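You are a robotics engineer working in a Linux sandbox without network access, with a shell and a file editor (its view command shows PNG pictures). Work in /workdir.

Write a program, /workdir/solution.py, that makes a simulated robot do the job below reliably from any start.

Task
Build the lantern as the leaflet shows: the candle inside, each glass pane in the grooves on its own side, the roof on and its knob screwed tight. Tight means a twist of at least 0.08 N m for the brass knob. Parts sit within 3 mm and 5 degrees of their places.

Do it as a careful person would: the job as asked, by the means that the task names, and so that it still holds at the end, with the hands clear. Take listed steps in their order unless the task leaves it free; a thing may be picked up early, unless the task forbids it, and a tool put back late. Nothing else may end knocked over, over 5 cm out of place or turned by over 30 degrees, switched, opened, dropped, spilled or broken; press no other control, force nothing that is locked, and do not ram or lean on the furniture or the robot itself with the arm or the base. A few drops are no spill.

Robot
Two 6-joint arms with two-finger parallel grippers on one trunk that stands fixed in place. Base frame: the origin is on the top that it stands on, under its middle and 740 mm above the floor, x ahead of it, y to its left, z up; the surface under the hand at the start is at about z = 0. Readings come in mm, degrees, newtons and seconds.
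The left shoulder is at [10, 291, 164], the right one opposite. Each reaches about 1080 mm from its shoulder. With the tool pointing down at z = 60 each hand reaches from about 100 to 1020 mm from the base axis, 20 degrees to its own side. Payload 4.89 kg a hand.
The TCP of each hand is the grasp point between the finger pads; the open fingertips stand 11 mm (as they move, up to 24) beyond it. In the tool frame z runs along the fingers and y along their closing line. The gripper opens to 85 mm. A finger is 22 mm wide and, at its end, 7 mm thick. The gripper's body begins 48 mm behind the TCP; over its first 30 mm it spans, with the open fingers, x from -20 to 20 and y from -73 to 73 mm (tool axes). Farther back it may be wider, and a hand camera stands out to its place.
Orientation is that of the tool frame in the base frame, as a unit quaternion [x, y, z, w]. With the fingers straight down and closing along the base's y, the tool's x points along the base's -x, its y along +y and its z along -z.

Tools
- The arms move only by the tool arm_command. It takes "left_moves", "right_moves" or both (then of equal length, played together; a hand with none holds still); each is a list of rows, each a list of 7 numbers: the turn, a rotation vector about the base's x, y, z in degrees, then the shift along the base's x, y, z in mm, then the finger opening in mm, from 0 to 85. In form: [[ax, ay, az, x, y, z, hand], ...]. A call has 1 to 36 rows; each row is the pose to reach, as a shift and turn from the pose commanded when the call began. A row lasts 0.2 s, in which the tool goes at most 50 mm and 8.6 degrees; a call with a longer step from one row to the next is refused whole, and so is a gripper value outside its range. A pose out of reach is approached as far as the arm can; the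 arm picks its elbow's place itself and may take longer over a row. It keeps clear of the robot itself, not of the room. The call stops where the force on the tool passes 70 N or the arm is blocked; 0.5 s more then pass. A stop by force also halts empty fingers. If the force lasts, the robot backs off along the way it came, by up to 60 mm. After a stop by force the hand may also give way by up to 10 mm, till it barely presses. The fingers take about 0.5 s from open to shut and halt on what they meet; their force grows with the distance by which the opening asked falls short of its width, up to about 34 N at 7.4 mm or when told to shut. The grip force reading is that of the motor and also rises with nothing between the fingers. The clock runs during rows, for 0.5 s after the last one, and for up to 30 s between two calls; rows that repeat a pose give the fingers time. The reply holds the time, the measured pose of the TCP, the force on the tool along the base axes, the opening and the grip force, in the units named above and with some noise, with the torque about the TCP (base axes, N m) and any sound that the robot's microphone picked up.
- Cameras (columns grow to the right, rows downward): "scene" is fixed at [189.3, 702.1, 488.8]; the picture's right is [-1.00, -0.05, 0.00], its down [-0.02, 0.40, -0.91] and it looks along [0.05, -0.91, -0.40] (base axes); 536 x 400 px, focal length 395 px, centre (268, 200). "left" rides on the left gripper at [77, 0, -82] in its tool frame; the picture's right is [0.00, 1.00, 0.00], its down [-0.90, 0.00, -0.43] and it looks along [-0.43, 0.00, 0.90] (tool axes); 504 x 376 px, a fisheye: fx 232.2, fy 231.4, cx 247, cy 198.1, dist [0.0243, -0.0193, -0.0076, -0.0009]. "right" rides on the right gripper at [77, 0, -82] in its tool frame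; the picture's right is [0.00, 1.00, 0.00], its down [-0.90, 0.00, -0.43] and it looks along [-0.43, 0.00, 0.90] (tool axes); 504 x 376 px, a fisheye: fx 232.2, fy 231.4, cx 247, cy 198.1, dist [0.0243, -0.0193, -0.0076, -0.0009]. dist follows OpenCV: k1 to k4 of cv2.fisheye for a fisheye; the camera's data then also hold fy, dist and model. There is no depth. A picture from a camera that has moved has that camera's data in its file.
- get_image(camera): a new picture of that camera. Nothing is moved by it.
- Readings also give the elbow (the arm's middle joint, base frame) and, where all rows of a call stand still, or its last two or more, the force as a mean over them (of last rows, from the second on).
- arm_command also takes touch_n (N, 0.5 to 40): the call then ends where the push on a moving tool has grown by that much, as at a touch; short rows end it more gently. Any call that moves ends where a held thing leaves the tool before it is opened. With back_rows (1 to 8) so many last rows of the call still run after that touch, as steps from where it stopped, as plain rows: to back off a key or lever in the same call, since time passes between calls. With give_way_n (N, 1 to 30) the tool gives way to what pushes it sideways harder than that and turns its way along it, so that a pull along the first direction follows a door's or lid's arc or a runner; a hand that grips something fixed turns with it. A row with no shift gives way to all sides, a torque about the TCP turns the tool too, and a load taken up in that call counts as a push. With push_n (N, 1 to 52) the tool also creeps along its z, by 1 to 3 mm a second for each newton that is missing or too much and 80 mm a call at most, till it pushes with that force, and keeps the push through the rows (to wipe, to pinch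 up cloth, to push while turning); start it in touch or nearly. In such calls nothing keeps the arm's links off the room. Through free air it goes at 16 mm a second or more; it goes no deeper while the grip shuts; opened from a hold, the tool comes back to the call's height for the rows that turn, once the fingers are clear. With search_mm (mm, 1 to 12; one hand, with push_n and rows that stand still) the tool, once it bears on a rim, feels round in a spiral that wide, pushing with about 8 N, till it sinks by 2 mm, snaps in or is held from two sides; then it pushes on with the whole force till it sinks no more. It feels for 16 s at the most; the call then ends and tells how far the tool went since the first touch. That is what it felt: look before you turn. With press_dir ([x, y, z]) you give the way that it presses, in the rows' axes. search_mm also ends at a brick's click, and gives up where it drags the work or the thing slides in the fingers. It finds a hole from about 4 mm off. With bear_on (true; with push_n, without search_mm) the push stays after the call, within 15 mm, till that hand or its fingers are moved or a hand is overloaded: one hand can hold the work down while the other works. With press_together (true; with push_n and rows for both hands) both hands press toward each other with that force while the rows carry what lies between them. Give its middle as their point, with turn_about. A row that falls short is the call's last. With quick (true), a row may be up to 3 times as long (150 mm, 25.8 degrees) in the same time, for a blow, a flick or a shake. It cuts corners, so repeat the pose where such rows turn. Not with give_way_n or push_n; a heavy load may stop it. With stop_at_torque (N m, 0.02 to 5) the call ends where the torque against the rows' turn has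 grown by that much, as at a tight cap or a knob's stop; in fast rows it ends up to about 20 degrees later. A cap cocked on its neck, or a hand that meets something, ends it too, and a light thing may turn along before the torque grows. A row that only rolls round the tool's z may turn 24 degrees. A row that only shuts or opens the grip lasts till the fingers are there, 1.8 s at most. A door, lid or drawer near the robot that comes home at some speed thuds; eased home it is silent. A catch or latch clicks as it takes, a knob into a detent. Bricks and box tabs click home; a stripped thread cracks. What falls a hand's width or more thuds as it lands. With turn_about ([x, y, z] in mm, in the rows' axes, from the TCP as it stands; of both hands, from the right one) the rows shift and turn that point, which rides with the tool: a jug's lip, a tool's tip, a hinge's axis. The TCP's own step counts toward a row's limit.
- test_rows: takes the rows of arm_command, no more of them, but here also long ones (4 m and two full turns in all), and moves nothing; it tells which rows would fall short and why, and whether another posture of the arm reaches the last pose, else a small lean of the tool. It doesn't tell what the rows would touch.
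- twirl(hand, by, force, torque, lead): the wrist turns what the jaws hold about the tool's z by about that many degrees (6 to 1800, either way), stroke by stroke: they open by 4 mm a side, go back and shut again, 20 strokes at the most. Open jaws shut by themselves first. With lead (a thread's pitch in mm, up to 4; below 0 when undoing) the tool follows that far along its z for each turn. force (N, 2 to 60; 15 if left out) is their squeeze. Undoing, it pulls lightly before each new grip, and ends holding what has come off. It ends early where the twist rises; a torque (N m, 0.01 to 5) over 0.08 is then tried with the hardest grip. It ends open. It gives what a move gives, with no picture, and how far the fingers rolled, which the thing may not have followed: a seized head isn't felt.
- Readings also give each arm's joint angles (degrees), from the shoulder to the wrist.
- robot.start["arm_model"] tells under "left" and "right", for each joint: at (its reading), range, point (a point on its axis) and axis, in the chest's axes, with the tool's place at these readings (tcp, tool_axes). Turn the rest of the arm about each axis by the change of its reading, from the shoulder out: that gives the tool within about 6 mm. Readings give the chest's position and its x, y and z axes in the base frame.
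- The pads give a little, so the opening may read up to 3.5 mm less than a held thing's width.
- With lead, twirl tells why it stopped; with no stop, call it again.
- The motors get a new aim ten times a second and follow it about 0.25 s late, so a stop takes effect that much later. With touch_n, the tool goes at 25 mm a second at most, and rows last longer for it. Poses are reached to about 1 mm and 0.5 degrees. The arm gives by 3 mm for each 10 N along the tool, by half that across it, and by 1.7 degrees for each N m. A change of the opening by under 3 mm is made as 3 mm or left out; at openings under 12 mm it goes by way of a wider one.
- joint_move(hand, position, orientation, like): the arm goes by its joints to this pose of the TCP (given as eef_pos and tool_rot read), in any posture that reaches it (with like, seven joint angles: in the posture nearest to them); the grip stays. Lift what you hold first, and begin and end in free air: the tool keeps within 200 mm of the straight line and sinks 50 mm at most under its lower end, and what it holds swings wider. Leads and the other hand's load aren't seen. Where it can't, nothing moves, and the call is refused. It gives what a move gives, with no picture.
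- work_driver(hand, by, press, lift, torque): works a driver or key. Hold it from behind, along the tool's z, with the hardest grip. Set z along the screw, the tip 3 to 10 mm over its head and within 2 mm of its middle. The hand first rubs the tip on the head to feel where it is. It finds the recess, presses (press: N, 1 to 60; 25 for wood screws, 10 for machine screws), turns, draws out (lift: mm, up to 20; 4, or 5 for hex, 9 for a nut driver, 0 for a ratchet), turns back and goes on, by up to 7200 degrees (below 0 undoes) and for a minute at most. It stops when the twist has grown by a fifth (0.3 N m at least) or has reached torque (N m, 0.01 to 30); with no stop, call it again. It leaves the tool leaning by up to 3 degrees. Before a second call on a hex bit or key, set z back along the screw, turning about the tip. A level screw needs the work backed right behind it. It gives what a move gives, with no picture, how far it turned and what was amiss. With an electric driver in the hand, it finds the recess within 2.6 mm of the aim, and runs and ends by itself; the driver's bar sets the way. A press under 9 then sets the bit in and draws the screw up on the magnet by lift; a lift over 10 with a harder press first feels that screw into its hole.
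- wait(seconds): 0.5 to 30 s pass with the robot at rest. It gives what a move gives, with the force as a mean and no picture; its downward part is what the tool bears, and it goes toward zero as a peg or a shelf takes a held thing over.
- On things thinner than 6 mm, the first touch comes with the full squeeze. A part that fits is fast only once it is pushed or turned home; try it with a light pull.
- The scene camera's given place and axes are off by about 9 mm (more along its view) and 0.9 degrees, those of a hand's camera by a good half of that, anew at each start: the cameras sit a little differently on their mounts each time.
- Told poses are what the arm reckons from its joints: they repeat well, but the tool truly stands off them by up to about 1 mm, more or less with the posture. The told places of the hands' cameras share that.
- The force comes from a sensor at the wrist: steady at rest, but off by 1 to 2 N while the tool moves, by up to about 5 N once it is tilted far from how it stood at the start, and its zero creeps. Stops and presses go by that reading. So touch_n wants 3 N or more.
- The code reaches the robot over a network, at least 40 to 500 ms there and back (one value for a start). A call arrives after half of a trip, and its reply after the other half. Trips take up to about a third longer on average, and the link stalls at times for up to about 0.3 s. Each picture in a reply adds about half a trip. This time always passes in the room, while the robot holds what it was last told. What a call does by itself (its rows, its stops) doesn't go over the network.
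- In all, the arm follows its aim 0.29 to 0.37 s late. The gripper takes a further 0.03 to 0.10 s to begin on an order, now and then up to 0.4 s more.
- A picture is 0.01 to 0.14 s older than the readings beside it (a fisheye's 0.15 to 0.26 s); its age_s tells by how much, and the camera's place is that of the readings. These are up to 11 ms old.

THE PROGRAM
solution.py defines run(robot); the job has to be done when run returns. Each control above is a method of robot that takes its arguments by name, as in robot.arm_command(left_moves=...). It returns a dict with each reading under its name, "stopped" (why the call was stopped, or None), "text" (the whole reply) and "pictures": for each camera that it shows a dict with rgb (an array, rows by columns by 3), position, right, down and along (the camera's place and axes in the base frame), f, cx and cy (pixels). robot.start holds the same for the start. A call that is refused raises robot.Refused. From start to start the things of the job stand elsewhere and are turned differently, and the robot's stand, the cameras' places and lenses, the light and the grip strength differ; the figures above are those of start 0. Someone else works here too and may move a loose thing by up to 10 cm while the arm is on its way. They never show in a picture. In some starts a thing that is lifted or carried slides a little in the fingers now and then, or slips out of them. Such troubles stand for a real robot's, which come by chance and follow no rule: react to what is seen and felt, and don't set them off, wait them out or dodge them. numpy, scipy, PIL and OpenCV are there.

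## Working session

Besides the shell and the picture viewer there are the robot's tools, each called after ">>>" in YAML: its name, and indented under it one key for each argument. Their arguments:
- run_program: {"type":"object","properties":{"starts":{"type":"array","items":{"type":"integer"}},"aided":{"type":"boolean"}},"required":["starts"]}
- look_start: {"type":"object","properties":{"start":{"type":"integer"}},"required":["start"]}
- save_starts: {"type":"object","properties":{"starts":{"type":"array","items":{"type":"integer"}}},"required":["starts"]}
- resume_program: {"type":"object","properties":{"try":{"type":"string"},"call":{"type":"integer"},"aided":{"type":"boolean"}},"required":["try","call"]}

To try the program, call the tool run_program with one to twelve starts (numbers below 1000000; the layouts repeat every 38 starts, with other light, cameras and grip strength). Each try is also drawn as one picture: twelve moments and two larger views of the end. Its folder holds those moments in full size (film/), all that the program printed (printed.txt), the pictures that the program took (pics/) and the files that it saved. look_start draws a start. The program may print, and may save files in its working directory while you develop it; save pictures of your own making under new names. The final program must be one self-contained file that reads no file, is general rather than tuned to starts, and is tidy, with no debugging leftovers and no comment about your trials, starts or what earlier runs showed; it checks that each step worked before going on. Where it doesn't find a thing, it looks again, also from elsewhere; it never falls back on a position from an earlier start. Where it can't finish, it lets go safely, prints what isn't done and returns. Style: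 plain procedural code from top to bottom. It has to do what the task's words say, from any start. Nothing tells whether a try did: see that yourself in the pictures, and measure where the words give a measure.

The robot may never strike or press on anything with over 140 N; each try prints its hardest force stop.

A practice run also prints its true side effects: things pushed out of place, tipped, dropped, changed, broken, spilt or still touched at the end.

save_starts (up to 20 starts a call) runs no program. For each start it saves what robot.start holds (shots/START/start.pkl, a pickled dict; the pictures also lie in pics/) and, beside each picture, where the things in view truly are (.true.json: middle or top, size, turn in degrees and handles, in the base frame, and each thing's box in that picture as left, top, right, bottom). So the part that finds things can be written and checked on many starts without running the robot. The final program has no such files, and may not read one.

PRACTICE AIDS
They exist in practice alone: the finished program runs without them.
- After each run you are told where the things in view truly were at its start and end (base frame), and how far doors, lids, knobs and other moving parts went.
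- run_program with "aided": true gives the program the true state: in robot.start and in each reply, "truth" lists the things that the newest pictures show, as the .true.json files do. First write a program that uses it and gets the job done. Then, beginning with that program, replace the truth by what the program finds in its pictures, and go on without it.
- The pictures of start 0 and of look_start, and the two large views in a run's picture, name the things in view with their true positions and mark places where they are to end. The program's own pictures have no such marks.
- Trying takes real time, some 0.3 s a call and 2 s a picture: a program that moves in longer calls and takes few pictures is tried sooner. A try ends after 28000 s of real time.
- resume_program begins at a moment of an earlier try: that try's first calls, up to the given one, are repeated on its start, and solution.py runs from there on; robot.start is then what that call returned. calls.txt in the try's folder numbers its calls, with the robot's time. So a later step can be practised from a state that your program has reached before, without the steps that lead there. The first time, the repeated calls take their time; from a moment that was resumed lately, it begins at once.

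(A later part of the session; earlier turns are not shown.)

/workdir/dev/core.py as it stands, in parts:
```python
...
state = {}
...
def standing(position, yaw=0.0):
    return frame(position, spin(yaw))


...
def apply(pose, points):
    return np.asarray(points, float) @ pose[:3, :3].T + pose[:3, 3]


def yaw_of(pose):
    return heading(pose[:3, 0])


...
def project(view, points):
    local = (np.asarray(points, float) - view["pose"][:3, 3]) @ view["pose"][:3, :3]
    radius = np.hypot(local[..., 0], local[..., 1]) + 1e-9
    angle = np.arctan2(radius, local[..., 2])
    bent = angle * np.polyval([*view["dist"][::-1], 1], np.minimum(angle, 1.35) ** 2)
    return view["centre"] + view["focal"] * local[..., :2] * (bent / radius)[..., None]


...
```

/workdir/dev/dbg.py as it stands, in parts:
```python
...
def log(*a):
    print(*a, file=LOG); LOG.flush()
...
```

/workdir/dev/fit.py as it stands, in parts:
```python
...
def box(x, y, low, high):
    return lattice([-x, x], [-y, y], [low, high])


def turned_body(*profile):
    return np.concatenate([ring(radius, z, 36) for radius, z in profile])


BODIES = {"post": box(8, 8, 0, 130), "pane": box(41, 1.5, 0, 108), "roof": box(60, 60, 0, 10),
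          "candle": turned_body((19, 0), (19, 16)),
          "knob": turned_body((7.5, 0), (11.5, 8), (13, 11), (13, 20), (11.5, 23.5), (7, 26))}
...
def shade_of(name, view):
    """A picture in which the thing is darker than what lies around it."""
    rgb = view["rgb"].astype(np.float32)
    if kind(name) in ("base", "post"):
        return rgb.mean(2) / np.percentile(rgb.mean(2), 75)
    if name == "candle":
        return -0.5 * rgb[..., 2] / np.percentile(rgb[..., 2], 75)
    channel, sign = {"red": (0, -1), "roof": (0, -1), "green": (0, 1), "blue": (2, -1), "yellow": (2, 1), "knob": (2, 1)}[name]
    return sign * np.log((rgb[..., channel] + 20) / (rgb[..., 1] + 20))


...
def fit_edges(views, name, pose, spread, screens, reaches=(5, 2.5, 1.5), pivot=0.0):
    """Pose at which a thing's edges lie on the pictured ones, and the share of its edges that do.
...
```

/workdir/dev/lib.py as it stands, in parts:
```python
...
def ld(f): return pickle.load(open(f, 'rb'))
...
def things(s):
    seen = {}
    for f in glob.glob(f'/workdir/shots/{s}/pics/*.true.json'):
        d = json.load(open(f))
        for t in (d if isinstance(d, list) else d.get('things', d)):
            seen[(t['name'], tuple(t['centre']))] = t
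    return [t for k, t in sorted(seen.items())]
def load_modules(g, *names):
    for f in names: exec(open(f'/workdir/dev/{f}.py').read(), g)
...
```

View /workdir/tmp/a.png

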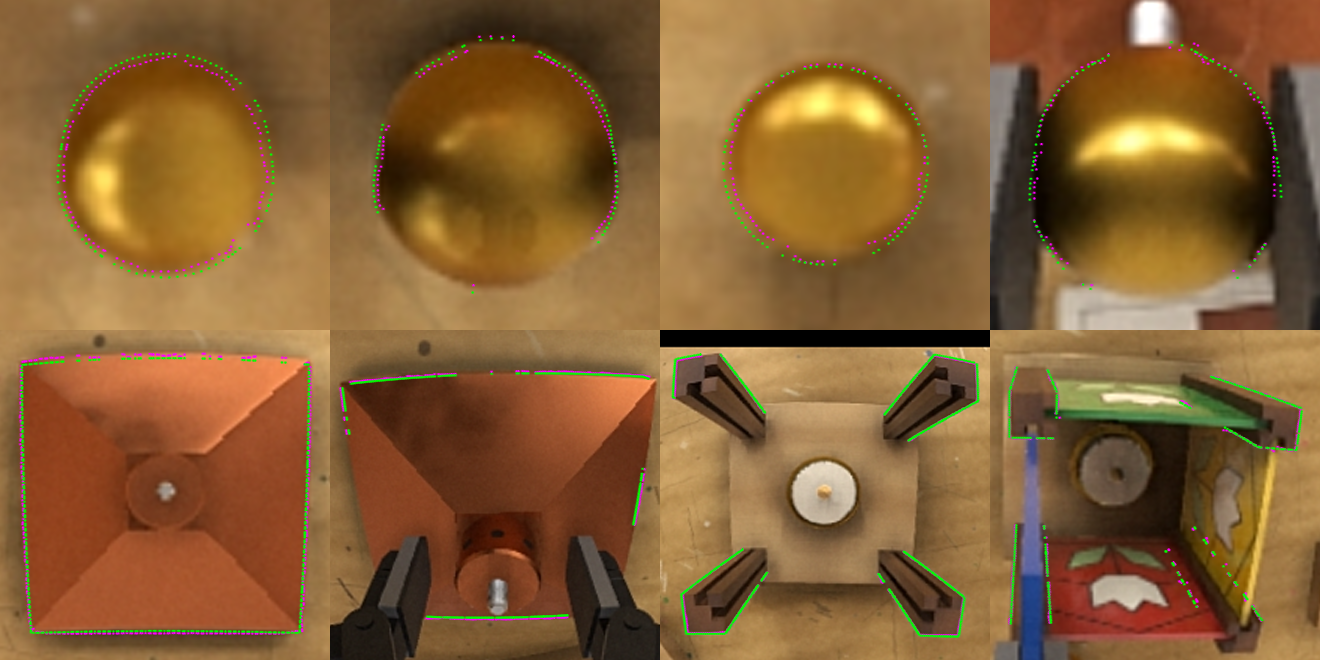

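```bash
cd /workdir && python - <<'E'
s=open('dev/fit.py').read()
s=s.replace('''    channel, sign = {"red": (0, -1), "roof": (0, -1), "green"''','''    if name == "roof":
        return -np.log((rgb[..., 0] + 6) / (rgb[..., 1] + 6)) - 0.2 * np.log(rgb.mean(2) + 6)
    channel, sign = {"red": (0, -1), "green"''')
open('dev/fit.py','w').write(s)
E
cat > dev/t.py <<'E'
from lib import *
load_modules(globals(),'plan','find','fit')
R='/workdir/runs/'
def ps(p): return f"{p[:3,3]} yaw {yaw_of(p):.2f}"
def rms():
    views, seen, pose, values = state['last_fit']
    d=np.concatenate([((project(v, apply(pose, P)) - px) * n).sum(1)+values[-1] for v,P,px,n in seen]); return np.mean(np.minimum(np.abs(d),1))
V=[ld(R+f+'.pkl') for f in ('008_start10/roof0','008_start10/roof1','008_start10/roof2','014_start10/roof_at')]
for top in (8,10,11,12,13,14):
    BODIES['roof']=box(60,60,0,top)
    p,q=fit_edges(V,'roof',standing([232,-245,0],3),(4,4,0,0,0,4),[]); print(top,ps(p),round(q,2),round(state['last_fit'][3][-1],2),round(rms(),3), *[ps(fit_edges([v],'roof',p,(4,4,0,0,0,4),[])[0]) for v in V])
V=[ld(R+f+'.pkl') for f in ('015_start10/knob_a','015_start10/knob_b','015_start10/knob_at','008_start10/knob0','008_start10/knob1','008_start10/knob2')]
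res=[]
for lo in (9,11,13):
  for hi in (17,19,21):
    for rr in (4,6,8):
        a=np.radians([0,30,60,90])
        BODIES['knob']=turned_body((7.5,0),*[(13-rr+rr*np.cos(t),lo-min(rr,5)*np.sin(t)) for t in a],*[(13-rr+rr*np.cos(t),hi+(26-hi)*np.sin(t)) for t in a])
        p,q=fit_edges(V,'knob',standing([403,-45,0]),(4,4,0,0,0,0),[]); res.append((round(rms(),3),lo,hi,rr,round(q,2),round(state['last_fit'][3][-1],2),ps(p)))
for r in sorted(res)[:6]: print(r)
E
python dev/t.py
```

```text
8 [ 233.02 -246.16    0.  ] yaw 3.77 0.46 0.64 0.32 [ 230.87 -246.13    0.  ] yaw 3.36 [ 230.32 -246.51    0.  ] yaw 3.41 [ 233.7  -245.31    0.  ] yaw 3.89 [ 232.5  -246.97    0.  ] yaw 4.06
10 [ 232.63 -245.45    0.  ] yaw 3.50 0.65 0.8 0.41 [ 230.78 -246.13    0.  ] yaw 3.39 [ 231.24 -245.5     0.  ] yaw 3.40 [ 233.11 -245.17    0.  ] yaw 3.84 [ 232.86 -244.45    0.  ] yaw 4.16
11 [ 232.23 -245.38    0.  ] yaw 3.31 0.72 0.56 0.362 [ 231.01 -246.12    0.  ] yaw 3.41 [ 231.21 -245.51    0.  ] yaw 3.42 [ 232.72 -245.12    0.  ] yaw 3.65 [ 232.5  -244.52    0.  ] yaw 4.08
12 [ 231.92 -245.32    0.  ] yaw 3.22 0.77 0.27 0.39 [ 231.19 -246.11    0.  ] yaw 3.46 [ 231.25 -245.51    0.  ] yaw 3.42 [ 232.32 -245.15    0.  ] yaw 3.51 [ 231.9  -244.95    0.  ] yaw 3.41
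13 [ 231.66 -245.36    0.  ] yaw 3.23 0.75 -0.1 0.436 [ 231.24 -246.11    0.  ] yaw 3.46 [ 231.32 -245.51    0.  ] yaw 3.45 [ 231.98 -245.18    0.  ] yaw 3.47 [ 231.5  -245.07    0.  ] yaw 3.28
14 [ 231.47 -245.45    0.  ] yaw 3.28 0.73 -0.46 0.428 [ 231.29 -246.09    0.  ] yaw 3.49 [ 231.35 -245.51    0.  ] yaw 3.45 [ 231.52 -245.23    0.  ] yaw 3.38 [ 231.14 -245.16    0.  ] yaw 3.23
(np.float64(0.39), 13, 17, 4, 0.77, np.float64(-0.44), '[403.3  -44.93   0.  ] yaw 0.00')
(np.float64(0.39), 13, 21, 4, 0.72, np.float64(-0.48), '[403.35 -44.98   0.  ] yaw 0.00')
(np.float64(0.393), 13, 19, 4, 0.75, np.float64(-0.47), '[403.37 -44.96   0.  ] yaw 0.00')
(np.float64(0.395), 13, 19, 8, 0.83, np.float64(-0.41), '[403.35 -44.79   0.  ] yaw 0.00')
(np.float64(0.4), 13, 17, 6, 0.86, np.float64(-0.39), '[403.29 -44.9    0.  ] yaw 0.00')
(np.float64(0.4), 13, 19, 6, 0.8, np.float64(-0.51), '[403.37 -44.82   0.  ] yaw 0.00')
```

```bash
cd /workdir && sed -n 1,22p runs/015_start10/log.txt | cut -c1-330; tail -42 runs/016_start10/log.txt | grep -v turn | cut -c1-200; cat runs/013*/log.txt | cut -c1-250; python - <<'E'
import sys; sys.path.insert(0,'dev')
from lib import *
print([ [t['yaw'] for t in things(s) if t['name']=='lantern base'][:1] for s in range(38)])
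E
```

```text
{'position': array([186.1,  15.8, 312.4]), 'right': array([ 0.19,  0.98, -0.  ]), 'down': array([ 0.89, -0.17,  0.43]), 'along': array([ 0.42, -0.09, -0.9 ]), 'f': 232.2, 'cx': 247.0, 'cy': 198.1, 'fy': 231.4, 'dist': array([ 0.02, -0.02, -0.01, -0.  ]), 'model': 'fisheye', 'age_s': 0.222} [0.096, 0.995, -0.003, 0.001]
[[ 0.15  0.3   0.45  0.6   0.75  0.9   1.05  1.2   1.35  1.5   1.65  1.8   1.95  2.1   2.25  2.4   2.55  2.7   2.85  3.    2.85  2.7   2.55  2.4   2.25  2.1   1.95  1.8   1.65  1.5   1.35  1.2
   1.05  0.9   0.75  0.6   0.45  0.3   0.15  0.  ]
 [ 0.86  0.96  0.86  0.96  0.96  1.76  1.66  1.66  1.66  1.66  1.66  1.66  1.66  2.76  2.66  2.66  2.66  2.66  2.66  2.66  2.66  2.66  2.66  2.66  2.66  2.66  2.66  2.66  1.86  1.86  1.86  1.86
   1.86  1.86  1.86  0.66  0.66  0.66  0.66  0.66]
 [ 0.13  0.13  0.13  0.13  0.13  0.13  0.13  0.13  0.13  0.13  0.13  0.13  0.13  0.03  0.03  0.03  0.03  0.03  0.03  0.03  0.03  0.03  0.03  0.03  0.03  0.03  0.03  0.03  0.03  0.03  0.03  0.03
   0.03  0.03  0.03  0.23  0.23  0.23  0.23  0.23]
 [ 0.2   0.1   0.1   0.1   0.2   0.2   0.2   0.2   0.2   0.2   0.2   0.2   0.2   0.    0.    0.    0.    0.    0.    0.    0.    0.    0.    0.    0.    0.    0.    0.   -0.1  -0.2  -0.2  -0.2
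  -0.2  -0.2  -0.2   0.1   0.1   0.1   0.1   0.1 ]]
[[ 0.15  0.3   0.45  0.6   0.75  0.9   1.05  1.2   1.35  1.5   1.65  1.8   1.95  2.1   2.25  2.4   2.55  2.7   2.85  3.    2.85  2.7   2.55  2.4   2.25  2.1   1.95  1.8   1.65  1.5   1.35  1.2
   1.05  0.9   0.75  0.6   0.45  0.3   0.15  0.  ]
 [ 0.66  0.66  0.66  0.66  0.66  0.96  0.96  1.06  0.96  0.96  1.06  1.06  1.06  1.06  1.06  1.06  0.26  0.26  0.26  0.26  0.26  0.26  0.26  0.26  0.26 -0.04 -0.04 -0.04 -0.04 -0.04  0.66  0.66
   0.66  0.66  0.66  0.66  0.76  0.76  0.76  0.76]
 [ 0.23  0.23  0.23  0.23  0.23  1.33  1.33  1.23  1.33  1.33  2.13  2.13  2.13  2.13  2.13  2.13  3.13  3.13  3.13  3.13  3.13  3.13  3.13  3.13  3.13  2.13  2.13  2.13  2.13  2.13  1.23  1.23
   1.13  1.13  1.13  1.13  0.33  0.33  0.33  0.33]
 [ 0.1   0.1   0.1   0.1   0.1  -0.1   0.   -0.1  -0.1  -0.1  -0.2  -0.2  -0.2  -0.2  -0.2  -0.2  -0.4  -0.3  -0.3  -0.4  -0.4  -0.4  -0.3  -0.3  -0.4  -0.3  -0.3  -0.3  -0.3  -0.3  -0.3  -0.3
  -0.3  -0.3  -0.3  -0.3  -0.3  -0.4  -0.4  -0.4 ]]
grip       r t504.3 p[403.9, -45.0, 31.8] aim[403. -45.  32.] F[0.5, -0.2, 0.3] T[-0.02, 0.07, 0.0] gap 25.5 gf 26.8 stop None 
lift       r t506.6 p[403.6, -45.6, 249.6] aim[403. -45. 250.] F[0.5, -0.1, -0.6] T[0.01, 0.07, 0.0] gap 25.5 gf 27.4 stop None 
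over       r t511.2 p[262.8, 1.5, 225.9] aim[262.    1.6 226. ] F[0.5, -0.3, -0.5] T[0.05, 0.07, 0.01] gap 25.5 gf 26.7 stop None 
z222       r t513.0 p[262.9, 1.6, 222.8] aim[262.    1.6 222. ] F[0.6, 0.1, -0.4] T[-0.02, 0.09, 0.01] gap 25.5 gf 26.5 stop None 
z220       r t514.4 p[262.8, 1.5, 220.5] aim[262.    1.6 220. ] F[0.7, -0.1, -0.4] T[0.03, 0.1, 0.01] gap 25.5 gf 26.7 stop None 
realign    r t634.6 p[262.7, 0.8, 212.7] aim[262.    1.6 212. ] F[0.7, -0.3, 0.2] T[0.05, 0.09, 0.0] gap 38.9 gf 0.0 stop None 
twirl      r t691.9 p[263.3, 2.0, 210.3] aim[262.    1.6 212. ] F[0.5, -0.5, -0.3] T[0.08, 0.06, 0.0] gap 39.1 gf 0.1 stop the twist at the wrist rose to the torque asked for {'fingers rolled': 705.0,
[{'name': 'lantern base', 'centre': [262.0, 2.0, 15.0], 'size': [120.0, 120.0, 29.0], 'yaw': -104.0, 'tilt': 0, 'foot_top_z': [0.0, 29.0]}, {'name': 'grooved post', 'centre': [229.0, 56.0, 69.0], 'siz
twirl      r t704.2 p[263.2, 2.0, 210.3] aim[262.    1.6 212. ] F[0.4, -0.4, 0.0] T[0.05, 0.06, 0.01] gap 40.0 gf 0.0 stop the twist at the wrist rose to the torque asked for {'fingers rolled': 0.0, '
realign    r t706.5 p[262.1, 2.0, 208.3] aim[262.    1.6 208. ] F[0.8, -0.2, 0.1] T[0.02, 0.12, 0.01] gap 40.0 gf 0.1 stop None 
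grip       r t707.9 p[262.0, 2.0, 208.4] aim[262.    1.6 208. ] F[0.5, -0.4, 0.6] T[0.04, 0.07, 0.0] gap 25.5 gf 27.2 stop None 
[0.1849 0.9828 0.0002]
[[ 0.07  0.14  0.21  0.28  0.35  0.42  0.49  0.56  0.63  0.7   0.77  0.84  0.91  0.98]
 [-0.01 -0.01 -0.01 -0.01  0.49  0.49  0.49  0.49  0.49  0.49  0.49  0.98  0.97  0.97]
 [-0.   -0.   -0.   -0.   -0.05 -0.05 -0.05 -0.05 -0.05 -0.05 -0.05 -0.13 -0.12 -0.12]
 [ 0.2   0.2   0.2   0.2   0.2   0.2   0.2   0.2   0.2   0.2   0.2   0.21  0.22  0.22]
 [-0.3  -0.3  -0.3  -0.3  -0.3  -0.3  -0.3  -0.3  -0.3  -0.3  -0.3  -0.3  -0.3  -0.3 ]
 [ 0.3   0.3   0.3   0.3   0.2   0.2   0.2   0.2   0.2   0.2   0.2   0.1   0.1   0.1 ]
 [-0.3  -0.3  -0.3  -0.3  -0.4  -0.4  -0.4  -0.4  -0.4  -0.4  -0.4  -0.4  -0.4  -0.4 ]]
[[ 0.07  0.14  0.21  0.28  0.35  0.42  0.49  0.56  0.63  0.7   0.77  0.84  0.91  0.98]
 [-0.01  0.    0.    0.    0.    0.06  0.06  0.06  0.06  0.06  0.06  0.06  0.14  0.14]
 [ 0.02  0.02  0.02  0.02  0.02  0.5   0.5   0.5   0.5   0.5   0.5   0.5   0.99  0.99]
 [ 0.21  0.21  0.21  0.21  0.21  0.19  0.19  0.19  0.19  0.19  0.19  0.19  0.21  0.21]
 [-0.3  -0.3  -0.3  -0.3  -0.3  -0.2  -0.2  -0.2  -0.2  -0.2  -0.2  -0.2  -0.1  -0.1 ]
 [ 0.2   0.3   0.3   0.3   0.3   0.3   0.3   0.3   0.3   0.3   0.3   0.3   0.3   0.3 ]
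 [-0.4  -0.4  -0.4  -0.4  -0.4  -0.5  -0.4  -0.4  -0.5  -0.5  -0.4  -0.5  -0.4  -0.5 ]]
[[ 0.07  0.14  0.21  0.28  0.35  0.42  0.49  0.56  0.63  0.7   0.77  0.84  0.91  0.98]
 [-0.01 -0.   -0.   -0.   -0.   -0.01 -0.01 -0.01 -0.01 -0.01 -0.01 -0.01  0.01  0.02]
 [-0.01 -0.01 -0.01 -0.01 -0.01  0.02  0.02  0.02  0.02  0.02  0.02  0.02  0.01  0.01]
 [ 0.19  0.19  0.19  0.19  0.19  0.68  0.68  0.68  0.68  0.68  0.68  0.68  1.2   1.2 ]
 [-0.3  -0.3  -0.3  -0.3  -0.3  -0.3  -0.3  -0.3  -0.3  -0.3  -0.3  -0.3  -0.3  -0.3 ]
 [ 0.2   0.3   0.3   0.3   0.3   0.3   0.3   0.3   0.3   0.3   0.3   0.3   0.3   0.3 ]
 [-0.5  -0.5  -0.5  -0.5  -0.5  -0.5  -0.5  -0.5  -0.5  -0.5  -0.5  -0.5  -0.6  -0.6 ]]
A xy rms [1.14 0.65 0.57 0.65 0.66] max [1.59 0.99 1.14 1.01 1.11] z [0.3  0.27 0.25 0.29 0.3 ] rot [0.32 0.21 0.32]
B xy rms [1.13 0.5  0.62 0.62 0.62] max [1.73 0.81 1.07 1.01 0.96] z [0.18 0.27 0.3  0.29 0.32] rot [0.25 0.21 0.32]
C xy rms [1.12 0.6  0.54 0.52 0.46] max [1.76 0.83 0.96 0.92 0.91] z [0.27 0.22 0.18 0.21 0.22] rot [0.21 0.21 0.32]
D xy rms [0.92 0.49 0.53 0.67 0.62] max [1.55 0.82 1.1  1.23 1.07] z [0.16 0.21 0.22 0.24 0.33] rot [0.26 0.21 0.32]
A xy rms [0.82 0.53 0.66 0.57 0.51] max [1.29 0.85 1.02 0.8  0.87] z [0.28 0.19 0.18 0.22 0.26] rot [0.25 0.21 0.25]
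B xy rms [0.7  0.32 0.41 0.51 0.47] max [1.26 0.75 0.85 0.83 0.74] z [0.26 0.19 0.32 0.24 0.23] rot [0.25 0.21 0.25]
C xy rms [0.77 0.43 0.46 0.24 0.24] max [1.09 0.63 0.83 0.39 0.38] z [0.24 0.29 0.3  0.26 0.22] rot [0.25 0.21 0.25]
D xy rms [0.87 0.52 0.55 0.64 0.67] max [1.24 0.92 0.99 0.99 1.11] z [0.26 0.29 0.25 0.23 0.19] rot [0.25 0.21 0.25]
[[-77.0], [-30.0], [-86.0], [129.0], [136.0], [-172.0], [125.0], [-117.0], [3.0], [107.0], [-101.0], [142.0], [-82.0], [130.0], [-88.0], [76.0], [-129.0], [-149.0], [145.0], [-1.0], [81.0], [155.0], [173.0], [96.0], [39.0], [92.0], [-165.0], [99.0], [-1.0], [-73.0], [-73.0], [170.0], [-131.0], [157.0], [179.0], [-163.0], [-104.0], [35.0]]
```

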